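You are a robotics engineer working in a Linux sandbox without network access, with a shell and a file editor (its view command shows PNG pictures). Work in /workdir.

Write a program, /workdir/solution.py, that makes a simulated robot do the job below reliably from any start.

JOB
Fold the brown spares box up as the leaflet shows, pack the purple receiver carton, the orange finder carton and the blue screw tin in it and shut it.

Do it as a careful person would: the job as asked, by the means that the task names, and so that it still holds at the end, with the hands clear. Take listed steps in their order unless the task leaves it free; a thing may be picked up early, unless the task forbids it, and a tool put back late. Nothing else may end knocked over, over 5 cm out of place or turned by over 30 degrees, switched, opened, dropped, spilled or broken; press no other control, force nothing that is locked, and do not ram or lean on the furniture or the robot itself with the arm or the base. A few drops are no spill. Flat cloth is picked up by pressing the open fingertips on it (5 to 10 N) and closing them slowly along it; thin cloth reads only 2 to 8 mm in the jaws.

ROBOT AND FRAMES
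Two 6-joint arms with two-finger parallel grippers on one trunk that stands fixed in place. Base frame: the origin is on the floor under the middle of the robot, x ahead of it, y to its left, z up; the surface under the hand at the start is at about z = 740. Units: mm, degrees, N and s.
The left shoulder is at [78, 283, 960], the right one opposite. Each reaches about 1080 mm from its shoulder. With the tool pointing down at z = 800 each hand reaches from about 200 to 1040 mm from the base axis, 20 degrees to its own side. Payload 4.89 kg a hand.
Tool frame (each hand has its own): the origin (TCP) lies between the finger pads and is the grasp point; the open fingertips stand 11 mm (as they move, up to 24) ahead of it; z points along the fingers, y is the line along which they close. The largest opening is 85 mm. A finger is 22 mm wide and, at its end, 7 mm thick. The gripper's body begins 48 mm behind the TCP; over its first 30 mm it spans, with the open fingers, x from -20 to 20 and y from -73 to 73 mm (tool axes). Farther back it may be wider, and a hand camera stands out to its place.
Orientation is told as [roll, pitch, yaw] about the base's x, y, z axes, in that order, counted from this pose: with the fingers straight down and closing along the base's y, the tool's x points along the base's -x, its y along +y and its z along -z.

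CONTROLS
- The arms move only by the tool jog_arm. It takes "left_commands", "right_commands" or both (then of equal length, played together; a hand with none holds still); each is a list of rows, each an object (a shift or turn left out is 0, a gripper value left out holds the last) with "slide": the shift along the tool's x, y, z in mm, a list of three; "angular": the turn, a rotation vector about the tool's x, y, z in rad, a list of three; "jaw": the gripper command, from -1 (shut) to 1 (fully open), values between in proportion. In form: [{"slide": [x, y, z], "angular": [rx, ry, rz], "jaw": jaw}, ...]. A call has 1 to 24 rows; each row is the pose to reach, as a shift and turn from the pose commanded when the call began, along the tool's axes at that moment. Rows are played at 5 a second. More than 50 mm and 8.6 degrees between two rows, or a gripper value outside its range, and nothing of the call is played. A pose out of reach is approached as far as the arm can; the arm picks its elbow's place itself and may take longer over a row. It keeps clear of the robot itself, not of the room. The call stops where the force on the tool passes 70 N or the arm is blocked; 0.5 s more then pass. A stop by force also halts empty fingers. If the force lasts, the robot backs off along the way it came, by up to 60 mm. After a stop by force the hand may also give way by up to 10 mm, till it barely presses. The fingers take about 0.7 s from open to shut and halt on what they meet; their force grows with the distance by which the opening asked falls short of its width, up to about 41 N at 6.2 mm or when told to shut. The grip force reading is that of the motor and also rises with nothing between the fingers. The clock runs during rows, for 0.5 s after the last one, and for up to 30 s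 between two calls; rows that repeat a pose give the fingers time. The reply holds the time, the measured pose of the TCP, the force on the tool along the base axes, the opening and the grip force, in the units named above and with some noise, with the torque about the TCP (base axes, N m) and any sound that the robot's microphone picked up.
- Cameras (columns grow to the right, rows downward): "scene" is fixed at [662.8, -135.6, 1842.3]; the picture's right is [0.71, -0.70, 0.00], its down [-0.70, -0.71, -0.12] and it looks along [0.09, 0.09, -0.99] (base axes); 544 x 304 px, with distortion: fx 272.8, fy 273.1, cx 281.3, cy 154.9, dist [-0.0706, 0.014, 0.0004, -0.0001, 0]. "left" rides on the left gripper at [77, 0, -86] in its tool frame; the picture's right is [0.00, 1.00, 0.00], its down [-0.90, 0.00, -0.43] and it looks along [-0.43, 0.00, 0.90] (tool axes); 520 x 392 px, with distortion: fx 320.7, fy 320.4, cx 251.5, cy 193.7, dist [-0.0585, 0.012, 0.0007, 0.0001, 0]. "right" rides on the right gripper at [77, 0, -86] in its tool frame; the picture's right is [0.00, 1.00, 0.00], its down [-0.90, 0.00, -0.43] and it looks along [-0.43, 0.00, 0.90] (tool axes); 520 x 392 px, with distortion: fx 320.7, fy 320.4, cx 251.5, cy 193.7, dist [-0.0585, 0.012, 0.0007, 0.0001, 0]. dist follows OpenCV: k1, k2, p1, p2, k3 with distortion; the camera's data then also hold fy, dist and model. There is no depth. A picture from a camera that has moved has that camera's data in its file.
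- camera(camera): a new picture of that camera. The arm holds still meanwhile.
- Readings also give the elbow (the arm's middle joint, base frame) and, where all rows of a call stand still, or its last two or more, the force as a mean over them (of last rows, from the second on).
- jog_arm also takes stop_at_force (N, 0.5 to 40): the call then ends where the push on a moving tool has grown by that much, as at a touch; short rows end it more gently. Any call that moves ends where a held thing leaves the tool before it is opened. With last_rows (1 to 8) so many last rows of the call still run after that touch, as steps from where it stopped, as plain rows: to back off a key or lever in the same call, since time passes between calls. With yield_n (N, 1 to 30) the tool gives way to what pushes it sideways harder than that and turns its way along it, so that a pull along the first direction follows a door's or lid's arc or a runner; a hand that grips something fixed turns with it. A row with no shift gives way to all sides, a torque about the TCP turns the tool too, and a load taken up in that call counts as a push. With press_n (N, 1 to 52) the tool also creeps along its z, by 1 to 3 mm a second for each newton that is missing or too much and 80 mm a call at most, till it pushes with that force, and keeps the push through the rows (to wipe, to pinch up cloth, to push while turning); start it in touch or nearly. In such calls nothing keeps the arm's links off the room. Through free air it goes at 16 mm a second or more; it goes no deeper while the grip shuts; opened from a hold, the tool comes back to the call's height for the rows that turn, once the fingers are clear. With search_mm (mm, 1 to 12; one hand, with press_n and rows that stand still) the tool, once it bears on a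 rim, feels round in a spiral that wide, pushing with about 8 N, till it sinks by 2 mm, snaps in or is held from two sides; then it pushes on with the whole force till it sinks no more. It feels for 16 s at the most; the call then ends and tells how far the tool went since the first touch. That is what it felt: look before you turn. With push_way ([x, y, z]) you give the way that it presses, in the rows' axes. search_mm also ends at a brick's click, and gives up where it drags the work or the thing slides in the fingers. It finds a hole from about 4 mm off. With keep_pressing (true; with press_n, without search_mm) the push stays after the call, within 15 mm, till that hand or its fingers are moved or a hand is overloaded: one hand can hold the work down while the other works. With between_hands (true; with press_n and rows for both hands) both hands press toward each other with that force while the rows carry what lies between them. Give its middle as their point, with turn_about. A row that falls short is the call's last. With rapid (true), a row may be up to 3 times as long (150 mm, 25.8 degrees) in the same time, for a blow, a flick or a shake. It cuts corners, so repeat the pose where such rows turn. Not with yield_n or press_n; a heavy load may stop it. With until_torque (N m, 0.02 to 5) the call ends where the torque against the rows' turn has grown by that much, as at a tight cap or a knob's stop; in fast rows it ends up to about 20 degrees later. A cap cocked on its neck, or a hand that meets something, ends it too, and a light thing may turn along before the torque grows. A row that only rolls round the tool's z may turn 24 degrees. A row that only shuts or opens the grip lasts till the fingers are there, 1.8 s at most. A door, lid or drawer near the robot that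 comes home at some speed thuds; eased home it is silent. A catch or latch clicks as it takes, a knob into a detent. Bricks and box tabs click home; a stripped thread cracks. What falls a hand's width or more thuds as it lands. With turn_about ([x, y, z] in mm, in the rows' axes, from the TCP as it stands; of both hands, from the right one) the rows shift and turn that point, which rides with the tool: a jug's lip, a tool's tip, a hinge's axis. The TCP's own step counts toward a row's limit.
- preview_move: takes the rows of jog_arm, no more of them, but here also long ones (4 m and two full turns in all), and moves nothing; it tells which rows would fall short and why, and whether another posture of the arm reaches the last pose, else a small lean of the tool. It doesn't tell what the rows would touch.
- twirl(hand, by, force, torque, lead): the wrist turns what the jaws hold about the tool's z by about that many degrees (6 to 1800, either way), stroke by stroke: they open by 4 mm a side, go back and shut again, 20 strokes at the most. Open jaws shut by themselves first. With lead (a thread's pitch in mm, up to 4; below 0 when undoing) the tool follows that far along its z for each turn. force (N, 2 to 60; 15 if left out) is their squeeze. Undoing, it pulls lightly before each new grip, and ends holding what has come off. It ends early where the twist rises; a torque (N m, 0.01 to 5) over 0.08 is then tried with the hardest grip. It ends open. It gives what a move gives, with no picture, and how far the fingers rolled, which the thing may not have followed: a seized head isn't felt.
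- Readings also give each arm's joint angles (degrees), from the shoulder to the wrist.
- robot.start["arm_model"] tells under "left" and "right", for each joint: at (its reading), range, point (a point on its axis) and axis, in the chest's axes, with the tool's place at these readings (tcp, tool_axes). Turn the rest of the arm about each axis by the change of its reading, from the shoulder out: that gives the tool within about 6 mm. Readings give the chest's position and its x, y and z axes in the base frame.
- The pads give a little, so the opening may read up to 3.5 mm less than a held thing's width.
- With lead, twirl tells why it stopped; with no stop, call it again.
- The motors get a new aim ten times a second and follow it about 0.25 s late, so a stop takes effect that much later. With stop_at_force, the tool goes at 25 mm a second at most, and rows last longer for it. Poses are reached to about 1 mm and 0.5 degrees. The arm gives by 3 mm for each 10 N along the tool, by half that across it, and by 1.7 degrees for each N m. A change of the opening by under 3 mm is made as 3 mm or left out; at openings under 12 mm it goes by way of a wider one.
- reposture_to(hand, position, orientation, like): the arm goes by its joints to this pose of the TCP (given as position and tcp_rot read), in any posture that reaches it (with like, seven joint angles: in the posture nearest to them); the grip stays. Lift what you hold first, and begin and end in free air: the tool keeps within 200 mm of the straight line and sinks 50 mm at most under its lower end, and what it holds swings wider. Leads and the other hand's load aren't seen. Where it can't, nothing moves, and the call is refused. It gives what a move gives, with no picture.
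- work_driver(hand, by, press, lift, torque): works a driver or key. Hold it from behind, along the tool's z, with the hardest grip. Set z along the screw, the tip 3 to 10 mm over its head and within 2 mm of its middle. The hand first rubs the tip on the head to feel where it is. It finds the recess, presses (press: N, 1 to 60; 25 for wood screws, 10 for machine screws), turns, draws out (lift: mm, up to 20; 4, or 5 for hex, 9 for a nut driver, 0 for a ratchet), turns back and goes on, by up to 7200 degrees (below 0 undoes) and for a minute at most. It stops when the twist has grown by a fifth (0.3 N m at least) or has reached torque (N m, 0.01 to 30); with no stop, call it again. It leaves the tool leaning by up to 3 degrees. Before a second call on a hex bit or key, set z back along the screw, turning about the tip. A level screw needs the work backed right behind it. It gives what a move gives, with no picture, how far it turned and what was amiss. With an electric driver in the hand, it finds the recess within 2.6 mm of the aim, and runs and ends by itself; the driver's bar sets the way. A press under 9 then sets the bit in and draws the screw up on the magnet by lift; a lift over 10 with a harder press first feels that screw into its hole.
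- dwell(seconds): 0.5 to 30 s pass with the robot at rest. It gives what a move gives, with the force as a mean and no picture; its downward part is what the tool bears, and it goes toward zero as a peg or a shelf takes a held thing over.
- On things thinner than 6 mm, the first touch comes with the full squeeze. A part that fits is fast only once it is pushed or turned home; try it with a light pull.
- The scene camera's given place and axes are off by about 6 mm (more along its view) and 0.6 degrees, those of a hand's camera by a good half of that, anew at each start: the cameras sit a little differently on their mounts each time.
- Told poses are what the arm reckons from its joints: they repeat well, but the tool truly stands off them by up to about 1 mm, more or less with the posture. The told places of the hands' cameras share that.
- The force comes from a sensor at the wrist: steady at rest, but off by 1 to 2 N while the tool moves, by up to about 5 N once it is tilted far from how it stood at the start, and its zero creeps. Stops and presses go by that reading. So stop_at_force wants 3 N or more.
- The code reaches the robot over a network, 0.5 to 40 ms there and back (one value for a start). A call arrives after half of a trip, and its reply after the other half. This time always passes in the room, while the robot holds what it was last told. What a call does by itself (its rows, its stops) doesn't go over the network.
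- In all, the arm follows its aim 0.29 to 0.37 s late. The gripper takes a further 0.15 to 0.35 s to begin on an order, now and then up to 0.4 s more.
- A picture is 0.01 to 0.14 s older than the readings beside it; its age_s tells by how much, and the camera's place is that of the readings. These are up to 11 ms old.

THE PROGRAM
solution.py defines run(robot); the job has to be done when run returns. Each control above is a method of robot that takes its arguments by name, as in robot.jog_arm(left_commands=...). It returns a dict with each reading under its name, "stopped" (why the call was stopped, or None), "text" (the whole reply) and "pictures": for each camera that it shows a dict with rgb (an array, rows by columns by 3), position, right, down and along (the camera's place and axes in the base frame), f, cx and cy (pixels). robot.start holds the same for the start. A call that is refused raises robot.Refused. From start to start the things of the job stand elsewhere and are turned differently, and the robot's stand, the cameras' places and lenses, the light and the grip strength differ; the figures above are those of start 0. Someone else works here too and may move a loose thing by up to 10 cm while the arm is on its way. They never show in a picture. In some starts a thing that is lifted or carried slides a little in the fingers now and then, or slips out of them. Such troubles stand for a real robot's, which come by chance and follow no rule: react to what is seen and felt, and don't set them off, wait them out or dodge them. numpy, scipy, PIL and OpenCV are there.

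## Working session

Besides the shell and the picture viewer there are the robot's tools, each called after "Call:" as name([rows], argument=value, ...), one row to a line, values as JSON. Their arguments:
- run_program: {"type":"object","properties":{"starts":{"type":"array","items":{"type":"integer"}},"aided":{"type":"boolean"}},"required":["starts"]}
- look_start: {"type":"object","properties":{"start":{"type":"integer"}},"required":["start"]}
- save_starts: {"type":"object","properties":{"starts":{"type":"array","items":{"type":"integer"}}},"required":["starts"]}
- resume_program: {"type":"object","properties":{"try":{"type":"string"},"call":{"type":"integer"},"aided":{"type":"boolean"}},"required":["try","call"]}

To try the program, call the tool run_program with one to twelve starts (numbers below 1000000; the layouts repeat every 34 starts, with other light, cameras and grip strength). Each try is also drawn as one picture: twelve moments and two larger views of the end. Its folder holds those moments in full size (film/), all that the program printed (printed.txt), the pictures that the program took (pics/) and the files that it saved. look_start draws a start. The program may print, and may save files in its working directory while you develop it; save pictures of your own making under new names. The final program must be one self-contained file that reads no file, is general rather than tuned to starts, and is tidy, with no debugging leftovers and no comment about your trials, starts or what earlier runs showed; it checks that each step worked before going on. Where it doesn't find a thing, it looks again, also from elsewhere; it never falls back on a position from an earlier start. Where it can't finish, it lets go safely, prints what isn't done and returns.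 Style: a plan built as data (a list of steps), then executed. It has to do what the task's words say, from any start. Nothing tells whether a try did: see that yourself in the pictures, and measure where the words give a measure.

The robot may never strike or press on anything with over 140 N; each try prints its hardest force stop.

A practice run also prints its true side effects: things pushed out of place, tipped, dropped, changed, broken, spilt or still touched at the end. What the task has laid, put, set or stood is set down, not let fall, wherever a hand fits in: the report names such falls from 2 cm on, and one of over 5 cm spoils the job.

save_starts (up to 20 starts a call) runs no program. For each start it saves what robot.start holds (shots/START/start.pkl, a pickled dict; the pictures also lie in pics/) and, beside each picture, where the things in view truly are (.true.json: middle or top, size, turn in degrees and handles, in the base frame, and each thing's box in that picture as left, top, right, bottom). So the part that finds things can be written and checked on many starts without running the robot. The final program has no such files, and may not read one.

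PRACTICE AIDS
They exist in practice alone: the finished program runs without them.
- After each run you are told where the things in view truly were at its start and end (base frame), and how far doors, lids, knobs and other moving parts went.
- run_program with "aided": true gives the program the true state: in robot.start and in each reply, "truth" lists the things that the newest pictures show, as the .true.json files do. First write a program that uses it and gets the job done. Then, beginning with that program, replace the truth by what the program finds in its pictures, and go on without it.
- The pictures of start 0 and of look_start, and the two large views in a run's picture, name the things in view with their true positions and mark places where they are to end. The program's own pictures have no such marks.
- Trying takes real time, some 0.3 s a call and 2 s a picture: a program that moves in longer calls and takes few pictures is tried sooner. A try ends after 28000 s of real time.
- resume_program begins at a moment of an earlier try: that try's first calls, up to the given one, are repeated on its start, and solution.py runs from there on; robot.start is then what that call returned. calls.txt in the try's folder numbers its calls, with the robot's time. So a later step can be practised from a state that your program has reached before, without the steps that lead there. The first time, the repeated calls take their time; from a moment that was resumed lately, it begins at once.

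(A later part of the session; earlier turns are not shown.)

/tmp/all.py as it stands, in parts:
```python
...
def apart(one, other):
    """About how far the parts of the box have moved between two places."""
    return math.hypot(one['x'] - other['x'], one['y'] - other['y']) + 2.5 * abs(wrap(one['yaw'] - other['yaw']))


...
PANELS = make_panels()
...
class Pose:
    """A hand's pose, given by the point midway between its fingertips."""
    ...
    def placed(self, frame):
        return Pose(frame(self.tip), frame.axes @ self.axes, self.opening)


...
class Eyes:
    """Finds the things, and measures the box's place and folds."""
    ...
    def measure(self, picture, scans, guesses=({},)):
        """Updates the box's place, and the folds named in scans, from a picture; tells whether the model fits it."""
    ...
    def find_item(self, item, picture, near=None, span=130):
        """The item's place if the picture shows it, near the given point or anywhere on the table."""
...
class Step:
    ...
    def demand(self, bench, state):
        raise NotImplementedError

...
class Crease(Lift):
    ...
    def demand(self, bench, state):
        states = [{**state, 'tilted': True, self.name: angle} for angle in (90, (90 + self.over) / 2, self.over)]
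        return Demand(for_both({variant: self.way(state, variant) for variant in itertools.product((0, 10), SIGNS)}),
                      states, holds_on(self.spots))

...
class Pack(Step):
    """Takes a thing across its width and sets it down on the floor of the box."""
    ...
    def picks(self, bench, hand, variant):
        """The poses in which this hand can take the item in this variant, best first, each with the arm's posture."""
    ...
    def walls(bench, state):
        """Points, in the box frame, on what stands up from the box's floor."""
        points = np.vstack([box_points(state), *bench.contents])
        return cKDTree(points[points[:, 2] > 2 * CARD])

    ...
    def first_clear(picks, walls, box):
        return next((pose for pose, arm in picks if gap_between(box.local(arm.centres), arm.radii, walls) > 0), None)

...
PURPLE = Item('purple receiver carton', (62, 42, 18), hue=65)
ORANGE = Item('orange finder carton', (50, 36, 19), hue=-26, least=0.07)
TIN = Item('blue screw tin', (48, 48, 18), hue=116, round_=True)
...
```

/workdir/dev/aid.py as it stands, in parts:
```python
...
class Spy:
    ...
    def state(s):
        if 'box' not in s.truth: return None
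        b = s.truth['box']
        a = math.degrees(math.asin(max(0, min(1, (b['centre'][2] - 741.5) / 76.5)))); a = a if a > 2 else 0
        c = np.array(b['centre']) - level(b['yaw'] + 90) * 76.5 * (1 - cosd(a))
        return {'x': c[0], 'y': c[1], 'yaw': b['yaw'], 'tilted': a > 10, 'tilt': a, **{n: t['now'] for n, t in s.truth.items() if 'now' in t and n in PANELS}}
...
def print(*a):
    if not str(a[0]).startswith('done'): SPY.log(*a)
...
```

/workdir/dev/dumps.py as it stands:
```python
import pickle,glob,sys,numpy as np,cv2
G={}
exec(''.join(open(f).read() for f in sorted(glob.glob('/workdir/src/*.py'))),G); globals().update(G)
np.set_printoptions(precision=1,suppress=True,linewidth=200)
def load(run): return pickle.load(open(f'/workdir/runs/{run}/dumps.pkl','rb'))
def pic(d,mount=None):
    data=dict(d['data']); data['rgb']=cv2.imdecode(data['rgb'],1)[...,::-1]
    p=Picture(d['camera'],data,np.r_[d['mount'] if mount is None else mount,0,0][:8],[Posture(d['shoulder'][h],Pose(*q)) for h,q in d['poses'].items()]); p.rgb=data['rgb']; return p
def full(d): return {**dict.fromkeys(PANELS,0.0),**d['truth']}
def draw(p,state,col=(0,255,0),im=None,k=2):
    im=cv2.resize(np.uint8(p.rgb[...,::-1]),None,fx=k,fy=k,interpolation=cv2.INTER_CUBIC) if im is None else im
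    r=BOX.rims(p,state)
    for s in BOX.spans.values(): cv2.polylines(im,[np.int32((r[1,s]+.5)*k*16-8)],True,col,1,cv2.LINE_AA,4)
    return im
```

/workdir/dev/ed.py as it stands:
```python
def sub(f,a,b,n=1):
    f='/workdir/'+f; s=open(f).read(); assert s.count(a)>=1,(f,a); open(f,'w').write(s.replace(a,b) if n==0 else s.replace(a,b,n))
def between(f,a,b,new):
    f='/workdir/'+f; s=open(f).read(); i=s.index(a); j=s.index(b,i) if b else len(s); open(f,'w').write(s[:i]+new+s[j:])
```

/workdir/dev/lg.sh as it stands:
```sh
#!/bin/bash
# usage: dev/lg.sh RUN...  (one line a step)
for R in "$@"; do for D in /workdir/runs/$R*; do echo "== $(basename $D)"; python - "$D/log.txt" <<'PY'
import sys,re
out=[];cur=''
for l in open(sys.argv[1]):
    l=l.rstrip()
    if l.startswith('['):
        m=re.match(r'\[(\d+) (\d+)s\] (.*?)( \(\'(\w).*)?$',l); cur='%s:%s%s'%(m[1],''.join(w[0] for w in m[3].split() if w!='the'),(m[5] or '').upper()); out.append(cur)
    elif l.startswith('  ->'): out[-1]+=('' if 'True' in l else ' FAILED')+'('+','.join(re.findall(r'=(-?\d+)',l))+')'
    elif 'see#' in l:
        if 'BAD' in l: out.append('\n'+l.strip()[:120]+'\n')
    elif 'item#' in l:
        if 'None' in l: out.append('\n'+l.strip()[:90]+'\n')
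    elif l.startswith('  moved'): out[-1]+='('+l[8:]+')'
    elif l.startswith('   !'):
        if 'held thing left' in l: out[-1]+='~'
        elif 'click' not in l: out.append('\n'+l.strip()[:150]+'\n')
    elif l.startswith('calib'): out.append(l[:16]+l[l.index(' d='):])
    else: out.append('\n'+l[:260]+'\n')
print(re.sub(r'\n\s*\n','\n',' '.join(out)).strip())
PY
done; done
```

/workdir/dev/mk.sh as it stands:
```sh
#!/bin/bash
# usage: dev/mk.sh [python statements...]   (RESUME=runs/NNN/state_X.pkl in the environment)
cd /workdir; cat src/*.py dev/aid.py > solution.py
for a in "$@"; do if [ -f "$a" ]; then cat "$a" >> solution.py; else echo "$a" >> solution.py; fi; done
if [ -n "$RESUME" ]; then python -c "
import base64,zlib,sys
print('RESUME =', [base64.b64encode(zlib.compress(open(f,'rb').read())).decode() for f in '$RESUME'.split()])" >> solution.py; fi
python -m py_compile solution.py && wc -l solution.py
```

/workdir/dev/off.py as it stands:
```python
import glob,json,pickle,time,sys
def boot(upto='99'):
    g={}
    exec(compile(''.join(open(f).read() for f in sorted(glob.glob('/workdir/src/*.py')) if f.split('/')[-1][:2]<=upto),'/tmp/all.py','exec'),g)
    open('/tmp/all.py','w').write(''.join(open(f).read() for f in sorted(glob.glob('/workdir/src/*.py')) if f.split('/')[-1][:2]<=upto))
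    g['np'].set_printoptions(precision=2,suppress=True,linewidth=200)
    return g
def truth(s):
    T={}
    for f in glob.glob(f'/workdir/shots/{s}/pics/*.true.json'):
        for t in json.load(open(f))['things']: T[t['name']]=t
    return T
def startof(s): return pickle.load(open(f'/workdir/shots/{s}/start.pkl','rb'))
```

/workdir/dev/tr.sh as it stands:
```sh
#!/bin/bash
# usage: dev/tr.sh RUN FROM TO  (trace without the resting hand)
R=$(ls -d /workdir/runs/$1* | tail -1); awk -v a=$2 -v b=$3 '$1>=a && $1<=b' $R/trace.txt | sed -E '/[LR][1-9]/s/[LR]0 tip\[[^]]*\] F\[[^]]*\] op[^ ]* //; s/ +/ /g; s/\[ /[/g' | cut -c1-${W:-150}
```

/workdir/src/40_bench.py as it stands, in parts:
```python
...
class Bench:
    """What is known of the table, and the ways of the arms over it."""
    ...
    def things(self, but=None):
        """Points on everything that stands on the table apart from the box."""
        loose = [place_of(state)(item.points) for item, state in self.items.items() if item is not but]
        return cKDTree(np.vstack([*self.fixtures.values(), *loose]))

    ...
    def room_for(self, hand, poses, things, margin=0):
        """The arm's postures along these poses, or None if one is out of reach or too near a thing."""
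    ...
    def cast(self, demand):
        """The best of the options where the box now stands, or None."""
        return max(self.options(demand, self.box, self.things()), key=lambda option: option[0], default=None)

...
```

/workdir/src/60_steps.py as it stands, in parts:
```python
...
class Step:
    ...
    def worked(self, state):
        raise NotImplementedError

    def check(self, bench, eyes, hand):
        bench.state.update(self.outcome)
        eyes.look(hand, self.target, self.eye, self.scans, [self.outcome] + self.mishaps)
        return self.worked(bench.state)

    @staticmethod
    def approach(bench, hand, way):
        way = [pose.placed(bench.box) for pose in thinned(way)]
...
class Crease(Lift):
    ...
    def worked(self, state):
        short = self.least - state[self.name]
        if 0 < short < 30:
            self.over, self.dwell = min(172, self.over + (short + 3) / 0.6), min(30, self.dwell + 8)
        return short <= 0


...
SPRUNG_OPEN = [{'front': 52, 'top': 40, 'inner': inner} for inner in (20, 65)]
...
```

```bash
cd /workdir; dev/lg.sh 072; W=200 dev/tr.sh 072 194 222
```

```text
== 072_start137
181:riwiL(90,75,104) 205:pthL(89,88,91) 220:fbwuL(42,1) 235:frwuR(96) 260:m(2 2 315) 276:ffuR(58) 298:flwuR(98) 323:sboifL(0,40) 338:m(0 0 0) 
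Stopped: there is no place on the table where the arms can go on with the box. Not done: pack the purple receiver carton; pack the orange finder carton; pack the blue screw tin; shut the lid
end: 338 calls 826s cpu 49s back=40 flap=58 front=89 inner=92 lbe=85 lfe=90 ls=89 lw=98 rbe=86 rfe=90 rs=90 rw=96 top=88
194 473s L3 tip[-0.2 -69.6 11.6] F[0.5 2.2 -1.1] op16.7/1 inner=103 top=67
195 474s L3 tip[-0.2 -71.5 12.9] F[0. 3.5 -2.7] op12.4/2 front=90 inner=109
196 476s L3 tip[-0.1 -72.9 13.4] F[-0.4 6.4 -4.2] op9.6/3 inner=112 top=68
197 477s L4 tip[-0. -72.7 13.5] F[-2. 7.6 -0.2] op9.3/33 
198 480s L8 tip[-0. -72.7 13.5] F[3.5 0.4 20.3] op9.3/32 press=25 
199 482s L8 tip[-0.1 -72.6 13.4] F[6.4 -4.4 38.4] op9.3/33 press=40 inner=111 top=69
200 484s L8 tip[-1. -72.8 8.7] F[8. -6.5 48.1] op9.3/33 press=52 inner=104 ls=89 rs=89 top=76
201 486s L8 tip[-1.1 -72.9 8.6] F[1.1 2.6 11.3] op9.3/32 press=5 inner=103 top=77
202 488s L6 tip[-1.4 -74.5 76.7] F[0. 0. -0.6] op30.1/0 inner=104 top=75
203 490s L3 tip[47.8 -36.8 172.1] F[-0.1 -0.6 -1.9] op0.0/27 
204 490s L1 tip[48. -36.8 172.3] F[-0. -0.6 -1.6] op0.0/26 
206 494s R4 tip[1.6 22.9 12.4] F[-1. -2.8 2.1] op0.0/25 
207 495s R2 tip[1.4 23.9 90.9] F[-0.9 -3.4 2.1] op0.0/26 
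208 498s R12 tip[437. 192. 199.4] F[0.3 -0.4 1.3] op0.0/26 
209 500s L5 tip[43.3 8.9 265. ] F[-0.1 -0.3 -1.8] op0.0/27 
210 501s L1 tip[43.3 8.9 264.9] F[-0.1 -0.2 -1.7] op0.0/26 
212 504s L9 tip[-0.2 -70.9 79.7] F[-0.2 0.2 -0.2] op0.0/27 
213 505s L1 tip[-0.2 -71.3 59.2] F[0. 0. -0.1] op0.0/27 
214 506s L4 tip[-0.2 -70.7 52.9] F[-0.1 0.2 -0.1] op0.0/24 stop_=4.0 STOP inner=103 top=76
215 508s L8 tip[-0.5 -69.7 51.7] F[3.3 -0.4 13.5] op0.0/22 press=15 inner=99 top=80
216 511s L8 tip[-0.4 -69.1 51.1] F[6.2 -3.2 28. ] op0.0/24 press=30 front=91 inner=92 top=88
217 512s L5 tip[-0.6 -71.3 77.2] F[-0.1 -0.1 -0.2] op0.0/27 front=89 inner=91
218 515s L9 tip[44.6 8.8 264.7] F[0. -0.1 -1.4] op0.0/27 
219 516s L1 tip[44.7 8.6 264.8] F[-0.2 -0.3 -1.5] op0.0/27 
221 521s R11 tip[15.4 229.3 89.1] F[-0.1 -0.9 2. ] op0.0/25 
222 526s R23 tip[16. 228.8 5.9] F[-0.3 -1.5 3.3] op0.0/23 stop_=4.0 STOP 
```

```bash
cd /workdir && cat > dev/st.py <<'E'
from off import *
G=boot(); globals().update(G)
def bench_of(path,start):
    class R: Refused=KeyError
    r=R(); r.start=startof(start); b=Bench(r); saved=pickle.load(open(path,'rb'))
    b.state.update(saved['state']); b.table,b.holder,b.hold_key=saved['table'],saved['holder'],saved['hold_key']
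    b.fixtures={k:np.float64(v) for k,v in saved['fixtures'].items()}
    b.items={i:saved['items'][i.name] for i in (PURPLE,ORANGE,TIN) if i.name in saved['items']}
    b.contents=saved.get('contents',[]); b.arms.aim={h:Pose(*q) for h,q in saved['aim'].items()}
    return b
E
cat > /tmp/t.py <<'E'
from st import *
b=bench_of('/workdir/runs/072_start137/state_338.pkl',1)
print(b.state, {i.name:v for i,v in b.items.items()})
cl=b.fixtures['clutter']; st=b.items[PURPLE]
d=np.hypot(cl[:,0]-st['x'],cl[:,1]-st['y']); print('clutter near',cl[np.argsort(d)[:6]],np.sort(d)[:6])
p=Pack(PURPLE,-35,-12,0); D=p.demand(b,b.state)
print(list(D.ways))
for key in D.ways:
    pk=p.picks(b,*key); print(key,len(pk),bool(p.first_clear(pk,p.walls(b,b.state),b.box)), bool(b.room_for(key[0],[q.placed(b.box) for q in D.ways[key]],b.things())))
print(b.cast(D))
E
PYTHONPATH=dev:$PYTHONPATH python /tmp/t.py; grep -n "item#" runs/070_start137/log.txt
```

```text
{'floor': 0.0, 'front': np.float64(91.47729829645431), 'top': np.float64(38.460879292822405), 'inner': np.float64(65.0), 'back': np.float64(38.701490147996665), 'lid': 0.0, 'flap': np.float64(58.01858475030936), 'right side': np.float64(90.71530874993972), 'right front ear': np.float64(86.53410718451444), 'right back ear': np.float64(86.41258378023382), 'right wing': np.float64(97.37942061409865), 'left side': np.float64(89.98010278876731), 'left front ear': np.float64(86.26757118223196), 'left back ear': np.float64(87.25628267786259), 'left wing': np.float64(98.0830132742919), 'tilted': False, 'x': np.float64(750.87977242565), 'y': np.float64(119.48049668873851), 'yaw': np.float64(171.88669665478957)} {'purple receiver carton': {'x': 714, 'y': 404, 'yaw': 0.0}, 'orange finder carton': {'x': 806, 'y': 436, 'yaw': 30.0}, 'blue screw tin':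 {'x': 970, 'y': -304, 'yaw': 0.0}}
clutter near [[1222.   -375.75  745.  ]
 [1222.   -375.75  770.  ]
 [1222.   -375.75  795.  ]
 [1230.   -375.75  745.  ]
 [1230.   -375.75  770.  ]
 [1230.   -375.75  795.  ]] [930.63 930.63 930.63 935.02 935.02 935.02]
[]
None
3:  item#0 purple 714 404 0 true [712. 402. 749.] -167 tilt 0
4:  item#0 orange 806 436 30 true [806. 437. 749.] 35 tilt 0
5:  item#0 blue s 970 -304 0 true [ 969. -304.  749.] 26 tilt 0
```

```bash
cd /workdir && cat > /tmp/e.py <<'E'
from ed import *
S='src/60_steps.py'
sub(S, """        return self.worked(bench.state)

    @staticmethod
    def approach""", """        worked = self.worked(bench.state)
        if worked:
            bench.state.update({name: self.outcome[name] for name in self.outcome.keys() & PANELS - self.scans.keys()})
        return worked

    @staticmethod
    def approach""")
E
PYTHONPATH=dev python /tmp/e.py; python -c "
o={'a':1,'b':2,'t':3};P={'a':0,'b':0};s={'a':1}
print(o.keys() & P - s.keys())"; cat > /tmp/t.py <<'E'
from dumps import *
import types
for f in sorted(glob.glob('/workdir/runs/0[67]*/dumps.pkl')):
    run=f.split('/')[-2]; out=[]
    for d in load(run):
        for u in d['uses']:
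            if u[0]=='measure' and u[2]=={'front':(30,96)} and d['truth']:
                b=types.SimpleNamespace(state=dict(u[1]),arms=None); e=Eyes(b,[]); oc={k:u[1][k] for k in('front','top','inner')}
                ok=e.measure(pic(d),u[2],[oc]+SPRUNG_OPEN); t=d['truth']; s=b.state
                out.append('#%d %s f%.0f/%.0f t%.0f/%.0f i%.0f/%.0f d%.1f'%(d['n'],'' if ok else 'NO',s['front'],t['front'],s['top'],t['top'],s['inner'],t['inner'],apart(s,t)))
    if out: print(run,' | '.join(out))
# items
import collections
bad=0;n=0
for f in sorted(glob.glob('/workdir/runs/0[67]*/dumps.pkl')):
    run=f.split('/')[-2]
    for d in load(run):
        for u in d['uses']:
            if u[0]=='item' and u[2] is not None and u[1] in d['things']:
                it=[i for i in (PURPLE,ORANGE,TIN) if i.name==u[1]][0]
                b=types.SimpleNamespace(state=d['state'],arms=None,fixtures={}); e=Eyes(b,[])
                pl=e.find_item(it,pic(d),u[2],u[3]); t=d['things'][u[1]]['centre']; n+=1
                er=pl and math.hypot(pl['x']-t[0],pl['y']-t[1])
                if not pl or er>6: print(run,d['n'],u[1],pl,er,'was',u[4])
print(n)
E
PYTHONPATH=dev:$PYTHONPATH python /tmp/t.py
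```

```text
{'b'}
060_start5 #2  f55/52 t42/56 i64/34 d5.6 | #4  f54/52 t41/56 i65/37 d3.5
061_start5 #0  f91/90 t40/77 i65/102 d4.6 | #1  f91/89 t40/94 i65/85 d3.9
063_start106 #24  f51/53 t46/38 i23/36 d1.9 | #26  f51/53 t46/38 i22/36 d1.9 | #28  f50/53 t43/25 i22/38 d2.1 | #30  f47/53 t80/27 i100/49 d3.2
063_start109 #23  f54/52 t46/47 i22/23 d3.0 | #25  f55/52 t46/48 i22/23 d4.1 | #27  f55/52 t46/48 i22/23 d2.9 | #29  f54/52 t46/48 i22/23 d3.3
063_start110 #23  f54/52 t41/46 i20/17 d2.0 | #25  f55/52 t45/49 i20/17 d2.8 | #27  f55/52 t42/56 i64/23 d1.8 | #29  f91/90 t79/78 i100/101 d1.0 | #30  f89/89 t92/95 i87/84 d1.6
063_start117 #25  f53/52 t41/54 i64/23 d2.0 | #27  f48/46 t43/56 i64/25 d1.9 | #29  f53/52 t40/56 i63/25 d1.2 | #31  f54/52 t40/56 i63/25 d1.8
064_start106 #0  f52/53 t43/40 i65/65 d2.1 | #1  f51/53 t41/40 i66/69 d1.1 | #2  f52/53 t41/39 i66/71 d1.8 | #3  f45/53 t40/40 i65/71 d4.1
065_start106 #0  f88/90 t40/81 i65/98 d1.5 | #1  f88/89 t40/94 i65/85 d1.3
066_start101 #22  f90/90 t41/80 i21/99 d1.6 | #23  f90/89 t40/91 i65/88 d2.1
066_start107 #24  f89/90 t79/77 i100/102 d1.1 | #25  f90/89 t40/92 i20/88 d0.9
066_start109 #23  f91/90 t40/81 i20/98 d4.0 | #24  f90/89 t91/91 i87/88 d3.7
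066_start117 #24  f51/52 t42/37 i15/18 d1.6 | #26  f90/90 t40/81 i65/98 d2.3 | #27  f90/89 t40/91 i20/88 d2.5
067_start136 #23  f90/90 t79/81 i100/98 d2.3 | #24  f90/89 t91/92 i87/87 d4.0
067_start138 #23  f90/90 t79/81 i100/98 d3.2 | #24  f88/89 t91/91 i87/88 d3.3
067_start142 #23  f91/90 t41/81 i21/98 d1.0 | #24  f90/89 t40/91 i65/88 d1.5
067_start144 #23  f86/90 t79/81 i100/98 d1.6 | #24  f89/89 t91/91 i87/88 d1.3
067_start146 #21  f90/90 t40/81 i65/98 d2.8 | #22  f91/89 t40/91 i65/88 d2.2
067_start150 #24  f91/90 t40/78 i65/101 d2.2 | #25  f91/89 t40/95 i65/84 d2.4
070_start137 #23  f50/51 t40/39 i65/64 d1.7 | #25  f48/48 t40/39 i65/64 d1.7 | #27  f50/52 t40/39 i65/69 d1.5 | #28  f49/52 t40/38 i65/71 d1.7 | #29  f51/52 t41/38 i66/72 d1.6 | #32  f55/52 t40/39 i65/72 d2.4 | #33  f55/52 t40/39 i64/72 d1.7
070_start141 #24  f89/90 t41/78 i21/100 d2.9 | #26  f89/89 t40/91 i65/88 d3.0
070_start151 #24  f90/90 t41/81 i21/98 d1.8 | #26  f90/89 t40/91 i65/88 d2.6
070_start166 #27  f91/90 t40/80 i65/99 d1.3 | #29  f91/89 t40/95 i20/84 d1.4
072_start137 #0  f87/90 t40/75 i65/104 d4.5 | #2  f90/89 t40/88 i65/91 d2.0
066_start117 39 orange finder carton {'x': 1028, 'y': 430, 'yaw': 0.0} 7.615773105863909 was {'x': 1028, 'y': 430, 'yaw': 0.0}
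070_start151 41 orange finder carton None None was None
070_start151 42 orange finder carton None None was None
111
```

```bash
cd /workdir && sed -i 's/for name in self.outcome.keys() & PANELS - self.scans.keys()})/for name in set(self.outcome) \& set(PANELS) - set(self.scans)})/' src/60_steps.py && cat > /tmp/e.py <<'E'
from ed import *
S='src/60_steps.py'
between(S, "            bench.state.update({name: self.outcome[name] for", "        return worked", """            bench.state.update({name: angle for name, angle in self.outcome.items()
                                if name in PANELS and name not in self.scans})
""")
E
PYTHONPATH=dev python /tmp/e.py; dev/mk.sh "OVERRIDE=False"
```

```text
2115 solution.py
```

Call:
run_program(starts=[141,172,176,180,181,184], aided=true)

```text
start 141: the program ran to its end; ended at 1021 s after 436 calls; force stops 0; side effects: none; picture: runs/073_start141/film.png
truly, at the start (base frame, mm): brown spares box middle [767.0, 51.0, 741.0], turned 127.0 degrees; purple receiver carton middle [423.0, 151.0, 749.0], turned 180.0 degrees; brown spares box inside top [765.0, 50.0, 743.0], turned 127.0 degrees; orange finder carton middle [433.0, 35.0, 749.0], turned -100.0 degrees; blue screw tin middle [994.0, -7.0, 749.0], turned 140.0 degrees; leaflet middle [688.0, 402.0, 873.0], turned -17.0 degrees; brown spares box left lid wing middle [669.0, -149.0, 741.0], turned to 0.0 degrees (shut 90.0, open 0.0); brown spares box left back ear middle [754.0, -97.0, 741.0], turned to 0.0 degrees (shut 90.0, open 0.0); brown spares box lid flap middle [538.0, -123.0, 741.0], turned to 0.0 degrees (shut 90.0, open 0.0); brown spares box lid middle [611.0, -68.0, 741.0], turned to -0.0 degrees (shut 90.0, open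 0.0); brown spares box back wall middle [686.0, -10.0, 741.0], turned to -0.0 degrees (shut 90.0, open 0.0); brown spares box left side middle [834.0, -37.0, 741.0], turned to 0.0 degrees (shut 90.0, open 0.0); brown spares box right side middle [699.0, 139.0, 741.0], turned to -0.0 degrees (shut 90.0, open 0.0); brown spares box right back ear middle [620.0, 78.0, 741.0], turned to 0.0 degrees (shut 90.0, open 0.0); brown spares box right front ear middle [781.0, 201.0, 741.0], turned to -0.0 degrees (shut 90.0, open 0.0); brown spares box right lid wing middle [547.0, 10.0, 741.0], turned to 0.0 degrees (shut 90.0, open 0.0)
truly, at the end (base frame, mm): brown spares box middle [615.0, 139.0, 741.0], turned -143.0 degrees; purple receiver carton middle [635.0, 169.0, 752.0], turned -143.0 degrees; brown spares box inside top [616.0, 137.0, 743.0], turned -143.0 degrees; blue screw tin middle [641.0, 105.0, 752.0], turned 56.0 degrees; brown spares box right lid wing middle [553.0, 87.0, 770.0], turned to 95.6 degrees (shut 90.0, open 0.0); brown spares box right side middle [546.0, 87.0, 766.0], turned to 89.9 degrees (shut 90.0, open 0.0); brown spares box wall top middle [570.0, 197.0, 790.0], turned to 88.3 degrees (shut 90.0, open 0.0); brown spares box lid middle [619.0, 133.0, 788.0], turned to 93.5 degrees (shut 90.0, open 0.0); brown spares box lid flap middle [575.0, 191.0, 767.0], turned to 86.1 degrees (shut 90.0, open 0.0); brown spares box inner wall middle [573.0, 194.0, 766.0], turned to 90.8 degrees (shut 90.0, open 0.0); brown spares box front wall middle [568.0, 200.0, 766.0], turned to 89.4 degrees (shut 90.0, open 0.0); brown spares box right back ear middle [611.0, 44.0, 766.0], turned to 89.4 degrees (shut 90.0, open 0.0); brown spares box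 back wall middle [661.0, 77.0, 766.0], turned to 87.5 degrees (shut 90.0, open 0.0); brown spares box left lid wing middle [681.0, 183.0, 770.0], turned to 96.7 degrees (shut 90.0, open 0.0); brown spares box left side middle [684.0, 191.0, 766.0], turned to 89.4 degrees (shut 90.0, open 0.0); brown spares box left back ear middle [707.0, 116.0, 766.0], turned to 89.4 degrees (shut 90.0, open 0.0)
truly, parts that move: brown spares box left lid wing turns from 90 (shut) to 0 (open) degrees: 0 at the start, 0 to 164.5 on the way, 96.7 at the end; brown spares box left back ear turns from 90 (shut) to 0 (open) degrees: 0 at the start, -65.3 to 164.3 on the way, 89.4 at the end; brown spares box lid flap turns from 90 (shut) to 0 (open) degrees: 0 at the start, 0 to 109.9 on the way, 86.1 at the end; brown spares box lid turns from 90 (shut) to 0 (open) degrees: -0 at the start, -0.2 to 93.6 on the way, 93.5 at the end; brown spares box back wall turns from 90 (shut) to 0 (open) degrees: -0 at the start, -0.3 to 90.5 on the way, 87.5 at the end; brown spares box left side turns from 90 (shut) to 0 (open) degrees: 0 at the start, 0 to 156.6 on the way, 89.4 at the end; brown spares box right side turns from 90 (shut) to 0 (open) degrees: -0 at the start, -0 to 154.7 on the way, 89.9 at the end; brown spares box right back ear turns from 90 (shut) to 0 (open) degrees: 0 at the start, -59.3 to 159.3 on the way, 89.4 at the end

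start 172: the program ran to its end; ended at 937 s after 387 calls; force stops 0; side effects: none; picture: runs/073_start172/film.png
truly, at the start (base frame, mm): brown spares box middle [595.0, -55.0, 741.0], turned -85.0 degrees; purple receiver carton middle [444.0, 137.0, 749.0], turned -90.0 degrees; brown spares box inside top [596.0, -54.0, 743.0], turned -85.0 degrees; orange finder carton middle [291.0, -46.0, 749.0], turned -174.0 degrees; blue screw tin middle [1015.0, -173.0, 749.0], turned -20.0 degrees; leaflet middle [688.0, 346.0, 873.0], turned -5.0 degrees; brown spares box left side middle [585.0, 56.0, 741.0], turned to 0.0 degrees (shut 90.0, open 0.0); brown spares box left front ear middle [483.0, 46.0, 741.0], turned to -0.0 degrees (shut 90.0, open 0.0); brown spares box left back ear middle [684.0, 65.0, 741.0], turned to 0.0 degrees (shut 90.0, open 0.0); brown spares box right side middle [605.0, -165.0, 741.0], turned to 0.0 degrees (shut 90.0, open 0.0); brown spares box right front ear middle [503.0, -174.0, 741.0], turned to -0.0 degrees (shut 90.0, open 0.0); brown spares box left lid wing middle [784.0, 64.0, 741.0], turned to 0.0 degrees (shut 90.0, open 0.0); brown spares box right back ear middle [705.0, -155.0, 741.0], turned to 0.0 degrees (shut 90.0, open 0.0); brown spares box front wall middle [494.0, -64.0, 741.0], turned to -0.0 degrees (shut 90.0, open 0.0); brown spares box back wall middle [695.0, -45.0, 741.0], turned to -0.0 degrees (shut 90.0, open 0.0); brown spares box wall top middle [467.0, -66.0, 741.0], turned to -0.0 degrees (shut 90.0, open 0.0)
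truly, at the end (base frame, mm): brown spares box inside top [567.0, -27.0, 743.0], turned -71.0 degrees; brown spares box left lid wing middle [544.0, 50.0, 770.0], turned to 97.4 degrees (shut 90.0, open 0.0); brown spares box left side middle [537.0, 55.0, 766.0], turned to 89.9 degrees (shut 90.0, open 0.0); brown spares box wall top middle [495.0, -51.0, 789.0], turned to 93.9 degrees (shut 90.0, open 0.0); brown spares box lid middle [572.0, -25.0, 788.0], turned to 93.6 degrees (shut 90.0, open 0.0); brown spares box lid flap middle [503.0, -48.0, 767.0], turned to 86.1 degrees (shut 90.0, open 0.0); brown spares box front wall middle [492.0, -52.0, 766.0], turned to 89.4 degrees (shut 90.0, open 0.0); brown spares box inner wall middle [499.0, -50.0, 765.0], turned to 85.2 degrees (shut 90.0, open 0.0); brown spares box right side middle [593.0, -109.0, 766.0], turned to 89.8 degrees (shut 90.0, open 0.0); brown spares box back wall middle [639.0, -3.0, 766.0], turned to 87.5 degrees (shut 90.0, open 0.0); brown spares box right lid wing middle [595.0, -102.0, 770.0], turned to 96.6 degrees (shut 90.0, open 0.0); leaflet middle [688.0, 346.0, 873.0], turned -5.0 degrees
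truly, parts that move: brown spares box left side turns from 90 (shut) to 0 (open) degrees: 0 at the start, 0 to 157.3 on the way, 89.9 at the end; brown spares box left front ear turns from 90 (shut) to 0 (open) degrees: -0 at the start, -67.6 to 160.6 on the way, 89.6 at the end; brown spares box left back ear turns from 90 (shut) to 0 (open) degrees: 0 at the start, -67.6 to 164.8 on the way, 89.4 at the end; brown spares box right side turns from 90 (shut) to 0 (open) degrees: 0 at the start, 0 to 156.6 on the way, 89.8 at the end; brown spares box right front ear turns from 90 (shut) to 0 (open) degrees: -0 at the start, -65.2 to 156.5 on the way, 89.6 at the end; brown spares box left lid wing turns from 90 (shut) to 0 (open) degrees: 0 at the start, 0 to 165.6 on the way, 97.4 at the end; brown spares box right back ear turns from 90 (shut) to 0 (open) degrees: 0 at the start, -65.2 to 159.8 on the way, 89.4 at the end; brown spares box front wall turns from 90 (shut) to 0 (open) degrees: -0 at the start, -0.1 to 94.2 on the way, 89.4 at the end

start 176: the program ran to its end; ended at 1006 s after 433 calls; force stops 0; side effects: none; picture: runs/073_start176/film.png
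truly, at the start (base frame, mm): brown spares box middle [716.0, 19.0, 741.0], turned -77.0 degrees; purple receiver carton middle [394.0, 57.0, 749.0], turned -81.0 degrees; brown spares box inside top [718.0, 20.0, 743.0], turned -77.0 degrees; orange finder carton middle [261.0, 107.0, 749.0], turned 140.0 degrees; blue screw tin middle [969.0, -75.0, 749.0], turned 112.0 degrees; leaflet middle [675.0, 337.0, 873.0], turned 2.0 degrees; brown spares box left front ear middle [592.0, 105.0, 741.0], turned to -0.0 degrees (shut 90.0, open 0.0); brown spares box left side middle [692.0, 127.0, 741.0], turned to 0.0 degrees (shut 90.0, open 0.0); brown spares box right front ear middle [641.0, -111.0, 741.0], turned to -0.0 degrees (shut 90.0, open 0.0); brown spares box right side middle [741.0, -88.0, 741.0], turned to 0.0 degrees (shut 90.0, open 0.0); brown spares box left back ear middle [790.0, 149.0, 741.0], turned to 0.0 degrees (shut 90.0, open 0.0); brown spares box front wall middle [618.0, -3.0, 741.0], turned to -0.0 degrees (shut 90.0, open 0.0); brown spares box wall top middle [591.0, -9.0, 741.0], turned to -0.0 degrees (shut 90.0, open 0.0); brown spares box inner wall middle [565.0, -15.0, 741.0], turned to 0.0 degrees (shut 90.0, open 0.0); brown spares box right back ear middle [839.0, -66.0, 741.0], turned to 0.0 degrees (shut 90.0, open 0.0)
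truly, at the end (base frame, mm): brown spares box middle [556.0, 52.0, 741.0], turned -106.0 degrees; purple receiver carton middle [552.0, 89.0, 752.0], turned -105.0 degrees; brown spares box inside top [558.0, 52.0, 743.0], turned -106.0 degrees; orange finder carton middle [532.0, 17.0, 752.0], turned 74.0 degrees; brown spares box right lid wing middle [539.0, -26.0, 770.0], turned to 96.1 degrees (shut 90.0, open 0.0); brown spares box right side middle [533.0, -31.0, 766.0], turned to 90.0 degrees (shut 90.0, open 0.0); brown spares box wall top middle [485.0, 72.0, 790.0], turned to 89.3 degrees (shut 90.0, open 0.0); brown spares box lid middle [563.0, 50.0, 788.0], turned to 93.8 degrees (shut 90.0, open 0.0); brown spares box front wall middle [482.0, 73.0, 766.0], turned to 89.4 degrees (shut 90.0, open 0.0); brown spares box lid flap middle [493.0, 69.0, 767.0], turned to 85.9 degrees (shut 90.0, open 0.0); brown spares box inner wall middle [489.0, 71.0, 766.0], turned to 89.8 degrees (shut 90.0, open 0.0); brown spares box left side middle [579.0, 136.0, 766.0], turned to 89.4 degrees (shut 90.0, open 0.0); brown spares box right back ear middle [611.0, -25.0, 765.0], turned to 89.4 degrees (shut 90.0, open 0.0); brown spares box left lid wing middle [582.0, 128.0, 770.0], turned to 97.4 degrees (shut 90.0, open 0.0); brown spares box back wall middle [631.0, 31.0, 766.0], turned to 87.5 degrees (shut 90.0, open 0.0); brown spares box left back ear middle [643.0, 90.0, 766.0], turned to 89.4 degrees (shut 90.0, open 0.0)
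truly, parts that move: brown spares box left front ear turns from 90 (shut) to 0 (open) degrees: -0 at the start, -64 to 158.4 on the way, 89.6 at the end; brown spares box left side turns from 90 (shut) to 0 (open) degrees: 0 at the start, 0 to 156.2 on the way, 89.4 at the end; brown spares box right front ear turns from 90 (shut) to 0 (open) degrees: -0 at the start, -68.1 to 157.3 on the way, 89.6 at the end; brown spares box right side turns from 90 (shut) to 0 (open) degrees: 0 at the start, 0 to 157.4 on the way, 90 at the end; brown spares box left back ear turns from 90 (shut) to 0 (open) degrees: 0 at the start, -63.9 to 162.5 on the way, 89.4 at the end; brown spares box front wall turns from 90 (shut) to 0 (open) degrees: -0 at the start, -0.1 to 92 on the way, 89.4 at the end; brown spares box wall top turns from 90 (shut) to 0 (open) degrees: -0 at the start, -0 to 97 on the way, 89.3 at the end; brown spares box inner wall turns from 90 (shut) to 0 (open) degrees: 0 at the start, 0 to 107.7 on the way, 89.8 at the end

start 180: the program ran to its end; ended at 927 s after 394 calls; force stops 0; side effects: none; picture: runs/073_start180/film.png
truly, at the start (base frame, mm): brown spares box middle [643.0, 32.0, 741.0], turned -62.0 degrees; purple receiver carton middle [302.0, 101.0, 749.0], turned -87.0 degrees; brown spares box inside top [645.0, 33.0, 743.0], turned -62.0 degrees; orange finder carton middle [408.0, 173.0, 749.0], turned -136.0 degrees; blue screw tin middle [948.0, -60.0, 749.0], turned 169.0 degrees; leaflet middle [737.0, 407.0, 873.0], turned -6.0 degrees; brown spares box right front ear middle [603.0, -113.0, 741.0], turned to -0.0 degrees (shut 90.0, open 0.0); brown spares box right side middle [694.0, -66.0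, 741.0], turned to 0.0 degrees (shut 90.0, open 0.0); brown spares box inner wall middle [505.0, -40.0, 741.0], turned to 0.0 degrees (shut 90.0, open 0.0); brown spares box left back ear middle [681.0, 176.0, 741.0], turned to 0.0 degrees (shut 90.0, open 0.0); brown spares box wall top middle [529.0, -27.0, 741.0], turned to -0.0 degrees (shut 90.0, open 0.0); brown spares box front wall middle [554.0, -15.0, 741.0], turned to -0.0 degrees (shut 90.0, open 0.0); brown spares box left side middle [592.0, 130.0, 741.0], turned to 0.0 degrees (shut 90.0, open 0.0); brown spares box left lid wing middle [773.0, 213.0, 741.0], turned to 0.0 degrees (shut 90.0, open 0.0); brown spares box left front ear middle [501.0, 83.0, 741.0], turned to -0.0 degrees (shut 90.0, open 0.0); brown spares box right back ear middle [783.0, -20.0, 741.0], turned to 0.0 degrees (shut 90.0, open 0.0)
truly, at the end (base frame, mm): brown spares box inside top [608.0, 1.0, 743.0], turned -64.0 degrees; brown spares box left lid wing middle [576.0, 75.0, 769.0], turned to 96.9 degrees (shut 90.0, open 0.0); brown spares box left side middle [569.0, 79.0, 766.0], turned to 89.5 degrees (shut 90.0, open 0.0); brown spares box wall top middle [540.0, -31.0, 790.0], turned to 90.1 degrees (shut 90.0, open 0.0); brown spares box lid middle [613.0, 4.0, 787.0], turned to 94.1 degrees (shut 90.0, open 0.0); brown spares box lid flap middle [547.0, -28.0, 766.0], turned to 85.6 degrees (shut 90.0, open 0.0); brown spares box inner wall middle [543.0, -30.0, 766.0], turned to 89.1 degrees (shut 90.0, open 0.0); brown spares box front wall middle [537.0, -33.0, 766.0], turned to 89.4 degrees (shut 90.0, open 0.0); brown spares box back wall middle [676.0, 34.0, 766.0], turned to 87.5 degrees (shut 90.0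, open 0.0); brown spares box right lid wing middle [645.0, -69.0, 769.0], turned to 96.7 degrees (shut 90.0, open 0.0); brown spares box right side middle [644.0, -78.0, 766.0], turned to 89.5 degrees (shut 90.0, open 0.0); leaflet middle [737.0, 407.0, 873.0], turned -6.0 degrees
truly, parts that move: brown spares box right front ear turns from 90 (shut) to 0 (open) degrees: -0 at the start, -68.1 to 162.8 on the way, 89.6 at the end; brown spares box right side turns from 90 (shut) to 0 (open) degrees: 0 at the start, 0 to 157.4 on the way, 89.5 at the end; brown spares box inner wall turns from 90 (shut) to 0 (open) degrees: 0 at the start, 0 to 109.2 on the way, 89.1 at the end; brown spares box left back ear turns from 90 (shut) to 0 (open) degrees: 0 at the start, -64.7 to 161.9 on the way, 89.4 at the end; brown spares box wall top turns from 90 (shut) to 0 (open) degrees: -0 at the start, -0 to 97.2 on the way, 90.1 at the end; brown spares box front wall turns from 90 (shut) to 0 (open) degrees: -0 at the start, -0 to 91.7 on the way, 89.4 at the end; brown spares box left side turns from 90 (shut) to 0 (open) degrees: 0 at the start, 0 to 156.4 on the way, 89.5 at the end; brown spares box left lid wing turns from 90 (shut) to 0 (open) degrees: 0 at the start, 0 to 164.5 on the way, 96.9 at the end

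start 181: the program ran to its end; ended at 918 s after 400 calls; force stops 0; side effects: none; picture: runs/073_start181/film.png
truly, at the start (base frame, mm): brown spares box middle [631.0, -30.0, 741.0], turned -76.0 degrees; purple receiver carton middle [371.0, -120.0, 749.0], turned 64.0 degrees; brown spares box inside top [633.0, -30.0, 743.0], turned -76.0 degrees; orange finder carton middle [534.0, 141.0, 749.0], turned -179.0 degrees; blue screw tin middle [1028.0, -142.0, 749.0], turned 32.0 degrees; leaflet middle [680.0, 330.0, 873.0], turned -4.0 degrees; brown spares box right side middle [658.0, -138.0, 741.0], turned to 0.0 degrees (shut 90.0, open 0.0); brown spares box left back ear middle [701.0, 101.0, 741.0], turned to 0.0 degrees (shut 90.0, open 0.0); brown spares box right front ear middle [559.0, -163.0, 741.0], turned to -0.0 degrees (shut 90.0, open 0.0); brown spares box left side middle [604.0, 77.0, 741.0], turned to 0.0 degrees (shut 90.0, open 0.0); brown spares box right back ear middle [756.0, -113.0, 741.0], turned to 0.0 degrees (shut 90.0, open 0.0); brown spares box left lid wing middle [800.0, 116.0, 741.0], turned to 0.0 degrees (shut 90.0, open 0.0); brown spares box left front ear middle [505.0, 52.0, 741.0], turned to -0.0 degrees (shut 90.0, open 0.0); brown spares box back wall middle [729.0, -5.0, 741.0], turned to -0.0 degrees (shut 90.0, open 0.0); brown spares box right lid wing middle [849.0, -78.0, 741.0], turned to 0.0 degrees (shut 90.0, open 0.0); brown spares box front wall middle [534.0, -55.0, 741.0], turned to -0.0 degrees (shut 90.0, open 0.0)
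truly, at the end (base frame, mm): brown spares box middle [593.0, -26.0, 741.0], turned -107.0 degrees; purple receiver carton middle [592.0, 11.0, 752.0], turned 73.0 degrees; brown spares box inside top [595.0, -27.0, 743.0], turned -107.0 degrees; orange finder carton middle [569.0, -60.0, 752.0], turned -107.0 degrees; brown spares box right lid wing middle [575.0, -104.0, 770.0], turned to 97.8 degrees (shut 90.0, open 0.0); brown spares box right side middle [568.0, -109.0, 766.0], turned to 89.5 degrees (shut 90.0, open 0.0); brown spares box wall top middle [523.0, -5.0, 790.0], turned to 86.3 degrees (shut 90.0, open 0.0); brown spares box lid middle [600.0, -28.0, 788.0], turned to 93.4 degrees (shut 90.0, open 0.0); brown spares box lid flap middle [531.0, -8.0, 768.0], turned to 86.3 degrees (shut 90.0, open 0.0); brown spares box inner wall middle [526.0, -6.0, 766.0], turned to 92.8 degrees (shut 90.0, open 0.0); brown spares box front wall middle [519.0, -4.0, 766.0], turned to 89.4 degrees (shut 90.0, open 0.0); brown spares box right back ear middle [647.0, -104.0, 766.0], turned to 89.4 degrees (shut 90.0, open 0.0); brown spares box back wall middle [668.0, -48.0, 766.0], turned to 87.5 degrees (shut 90.0, open 0.0); brown spares box left lid wing middle [620.0, 49.0, 770.0], turned to 97.0 degrees (shut 90.0, open 0.0); brown spares box left side middle [618.0, 57.0, 766.0], turned to 89.6 degrees (shut 90.0, open 0.0); brown spares box left back ear middle [681.0, 10.0, 766.0], turned to 89.4 degrees (shut 90.0, open 0.0)
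truly, parts that move: brown spares box right side turns from 90 (shut) to 0 (open) degrees: 0 at the start, 0 to 157.9 on the way, 89.5 at the end; brown spares box left back ear turns from 90 (shut) to 0 (open) degrees: 0 at the start, -65.7 to 160.4 on the way, 89.4 at the end; brown spares box right front ear turns from 90 (shut) to 0 (open) degrees: -0 at the start, -69.6 to 162 on the way, 89.6 at the end; brown spares box left side turns from 90 (shut) to 0 (open) degrees: 0 at the start, 0 to 156.7 on the way, 89.6 at the end; brown spares box right back ear turns from 90 (shut) to 0 (open) degrees: 0 at the start, -69.5 to 157.7 on the way, 89.4 at the end; brown spares box left lid wing turns from 90 (shut) to 0 (open) degrees: 0 at the start, 0 to 164.6 on the way, 97 at the end; brown spares box left front ear turns from 90 (shut) to 0 (open) degrees: -0 at the start, -65.7 to 162 on the way, 89.6 at the end; brown spares box back wall turns from 90 (shut) to 0 (open) degrees: -0 at the start, -0 to 90.5 on the way, 87.5 at the end

start 184: the program ran to its end; ended at 1035 s after 423 calls; force stops 0; side effects: none; picture: runs/073_start184/film.png
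truly, at the start (base frame, mm): brown spares box middle [750.0, 70.0, 741.0], turned 92.0 degrees; purple receiver carton middle [391.0, 210.0, 749.0], turned 88.0 degrees; brown spares box inside top [748.0, 70.0, 743.0], turned 92.0 degrees; orange finder carton middle [299.0, 95.0, 749.0], turned 149.0 degrees; blue screw tin middle [998.0, 15.0, 749.0], turned -169.0 degrees; leaflet middle [704.0, 379.0, 873.0], turned 13.0 degrees; brown spares box left lid wing middle [555.0, -38.0, 741.0], turned to 0.0 degrees (shut 90.0, open 0.0); brown spares box left back ear middle [654.0, -44.0, 741.0], turned to 0.0 degrees (shut 90.0, open 0.0); brown spares box left side middle [754.0, -40.0, 741.0], turned to 0.0 degrees (shut 90.0, open 0.0); brown spares box lid middle [554.0, 62.0, 741.0], turned to 0.0 degrees (shut 90.0, open 0.0); brown spares box back wall middle [649.0, 66.0, 741.0], turned to -0.0 degrees (shut 90.0, open 0.0); brown spares box lid flap middle [463.0, 59.0, 741.0], turned to 0.0 degrees (shut 90.0, open 0.0); brown spares box right back ear middle [645.0, 176.0, 741.0], turned to 0.0 degrees (shut 90.0, open 0.0); brown spares box right side middle [745.0, 181.0, 741.0], turned to 0.0 degrees (shut 90.0, open 0.0); brown spares box left front ear middle [857.0, -36.0, 741.0], turned to -0.0 degrees (shut 90.0, open 0.0); brown spares box right front ear middle [848.0, 185.0, 741.0], turned to -0.0 degrees (shut 90.0, open 0.0)
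truly, at the end (base frame, mm): brown spares box middle [666.0, 102.0, 741.0], turned 122.0 degrees; purple receiver carton middle [697.0, 79.0, 752.0], turned 122.0 degrees; brown spares box inside top [665.0, 101.0, 743.0], turned 122.0 degrees; orange finder carton middle [657.0, 144.0, 752.0], turned 122.0 degrees; blue screw tin middle [634.0, 78.0, 752.0], turned 73.0 degrees; brown spares box left lid wing middle [705.0, 31.0, 770.0], turned to 96.1 degrees (shut 90.0, open 0.0); brown spares box left side middle [712.0, 28.0, 766.0], turned to 89.5 degrees (shut 90.0, open 0.0); brown spares box left back ear middle [636.0, 12.0, 766.0], turned to 89.4 degrees (shut 90.0, open 0.0); brown spares box lid middle [660.0, 98.0, 788.0], turned to 93.8 degrees (shut 90.0, open 0.0); brown spares box wall top middle [729.0, 141.0, 789.0], turned to 91.3 degrees (shut 90.0, open 0.0); brown spares box lid flap middle [722.0, 136.0, 767.0], turned to 85.9 degrees (shut 90.0, open 0.0); brown spares box inner wall middle [725.0, 139.0, 766.0], turned to 87.8 degrees (shut 90.0, open 0.0); brown spares box front wall middle [732.0, 142.0, 766.0], turned to 89.4 degrees (shut 90.0, open 0.0); brown spares box right back ear middle [572.0, 113.0, 766.0], turned to 89.4 degrees (shut 90.0, open 0.0); brown spares box back wall middle [601.0, 61.0, 766.0], turned to 87.5 degrees (shut 90.0, open 0.0); brown spares box right side middle [620.0, 175.0, 766.0], turned to 89.4 degrees (shut 90.0, open 0.0)
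truly, parts that move: brown spares box left lid wing turns from 90 (shut) to 0 (open) degrees: 0 at the start, 0 to 163.3 on the way, 96.1 at the end; brown spares box left back ear turns from 90 (shut) to 0 (open) degrees: 0 at the start, -66 to 163.1 on the way, 89.4 at the end; brown spares box left side turns from 90 (shut) to 0 (open) degrees: 0 at the start, 0 to 156.8 on the way, 89.5 at the end; brown spares box lid turns from 90 (shut) to 0 (open) degrees: 0 at the start, -0.2 to 93.8 on the way, 93.8 at the end; brown spares box back wall turns from 90 (shut) to 0 (open) degrees: -0 at the start, -1.1 to 90.5 on the way, 87.5 at the end; brown spares box lid flap turns from 90 (shut) to 0 (open) degrees: 0 at the start, 0 to 108.2 on the way, 85.9 at the end; brown spares box right back ear turns from 90 (shut) to 0 (open) degrees: 0 at the start, -66.9 to 160.3 on the way, 89.4 at the end; brown spares box right side turns from 90 (shut) to 0 (open) degrees: 0 at the start, 0 to 157.1 on the way, 89.4 at the end
```

```bash
cd /workdir; dev/lg.sh 073
```

```text
== 073_start141
calibrated True  d=(-1.1 0.0 0.0) 34:frsuL(92,-33,-33) 58:flsuR(94,-37,-37) 86:trfeiL(79,86) 104:tlbeiR(84,85) 121:trbeiL(81,87) 138:m(-147 25 -285) 156:tlfeiL(85,85) 170:sfwuL 
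see#23 l ok d=(1.3 1.3 -0.7) front 51/52 top 54/41 inner 9/20 2.0s BAD
(52,41,20) 194:riwiL~~(90,81,98) 220:pthR(89,91,88) 236:fbwuL(43,1) 251:flwuL(97) 278:m(1 59 15) 292:ffuR(58) 315:frwuR(96) 340:sboifR(0,40) 356:pprcR() 370:pofcR() 384:pbstR() 401:slR(88,94,86,97,96) 
The box is folded, packed and shut.
end: 436 calls 1021s cpu 59s back=88 flap=86 front=89 inner=91 lbe=89 lfe=90 ls=89 lw=97 lid=94 rbe=89 rfe=90 rs=90 rw=96 top=88
== 073_start172
calibrated True  d=(-0.1 0.8 0.3) 31:flsuL(94,-38,-38) 54:frsuR(94,-36,-37) 79:trfeiR(80,86) 85:tlfeiL(82,87) 102:tlbeiL(85,84) 108:trbeiR(81,87) 125:sfwuL(54,38,18) 151:riwiL(90,82,98) 174:pthR(89,91,88) 189:fbwuR(42,1) 205:flwuL(98) 230:frwuR(97) 255:m(-30 29 -345) 268:ffuL(58) 292:sboifL(0,40) 308:pprcL() 322:pofcL() 336:pbstR() 353:slL(88,94,86,97,97) 
The box is folded, packed and shut.
end: 387 calls 937s cpu 58s back=88 flap=86 front=89 inner=85 lbe=89 lfe=90 ls=90 lw=97 lid=94 rbe=89 rfe=90 rs=90 rw=97 top=94
== 073_start176
see#1 l ok d=(-0.9 7.2 -0.1) 0.2s BAD
 calibrated True  d=(-0.8 -0.5 -0.1) 35:frsuR(94,-38,-38) 58:m(-31 -30 -345) 71:flsuL(93,-36,-36) 95:tlfeiL(80,87) 101:tlbeiL(83,87) 117:trbeiR(81,87) 134:trfeiR(80,87) 151:sfwuR(52,43,20) 177:riwiR(90,82,97) 200:pthL(89,91,89) 215:fbwuR(42,1) 230:m(-60 119 -105) 249:frwuR(97) 272:flwuL(98) 298:m(-63 -60 60) 313:ffuR(58) 335:sboifR(0,40) 353:pprcR() 367:pofcL() 382:pbstR() 399:slR(88,94,86,97,96) 
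The box is folded, packed and shut.
end: 433 calls 1006s cpu 71s back=88 flap=86 front=89 inner=90 lbe=89 lfe=90 ls=89 lw=97 lid=94 rbe=89 rfe=90 rs=90 rw=96 top=89
== 073_start180
calibrated True  d=(1.4 -1.7 -0.5) 34:flsuL(94,-36,-36) 57:frsuR(94,-38,-38) 83:trbeiR(82,87) 89:tlbeiL(82,86) 106:tlfeiL(81,88) 112:trfeiR(87,86) 129:sfwuR(52,45,18) 154:riwiR~~(90,82,97) 179:pthL(89,90,89) 194:fbwuR(42,1) 209:ffuL(58) 234:m(-31 -31 -360) 248:flwuL(98) 271:frwuR(97) 298:sboifL(0,39) 315:pprcL() 329:pofcL() 343:pbstR() 360:slL(88,94,86,97,97) 
The box is folded, packed and shut.
end: 394 calls 927s cpu 57s back=88 flap=86 front=89 inner=89 lbe=89 lfe=90 ls=90 lw=97 lid=94 rbe=89 rfe=90 rs=90 rw=97 top=90
== 073_start181
calibrated True  d=(0.6 -1.0 0.1) 34:flsuL(94,-37,-37) 57:frsuR(94,-39,-39) 82:trbeiR(80,87) 88:tlbeiL(82,86) 105:tlfeiL(82,88) 111:trfeiR(82,87) 127:sfwuR(52,46,18) 152:riwiR(89,85,94) 177:pthL(89,90,89) 192:fbwuL(42,1) 208:frwuR(98) 234:m(-32 1 -390) 248:flwuL(98) 271:ffuR(59) 295:sboifR(0,39) 312:pprcR() 329:pofcL() 346:pbstR() 364:slR(88,93,86,97,98) 
The box is folded, packed and shut.
end: 400 calls 918s cpu 57s back=88 flap=86 front=89 inner=93 lbe=89 lfe=90 ls=90 lw=97 lid=93 rbe=89 rfe=90 rs=90 rw=98 top=86
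== 073_start184
see#1 l ok d=(-2.1 5.1 0.3) 0.1s BAD
 calibrated True  d=(0.4 -1.3 0.5) 32:flsuR(94,-37,-37) 56:m(-1 -60 -0) 70:frsuL(94,-38,-38) 94:trfeiL(80,87) 100:trbeiL(82,87) 117:tlfeiR(80,87) 134:tlbeiR(83,87) 150:m(-90 59 30) 164:sfwuL(52,42,18) 187:riwiL(90,81,98) 209:pthR(89,94,85) 225:fbwuL(42,1) 240:frwuL(97) 266:ffuL(57) 291:m(1 31 1) 304:flwuR(97) 327:sboifL(0,39) 342:pprcR() 358:pofcL() 373:pbstL() 388:slR(88,94,86,96,96) 
The box is folded, packed and shut.
end: 423 calls 1035s cpu 83s back=88 flap=86 front=89 inner=88 lbe=89 lfe=90 ls=90 lw=96 lid=94 rbe=89 rfe=90 rs=89 rw=96 top=91
```

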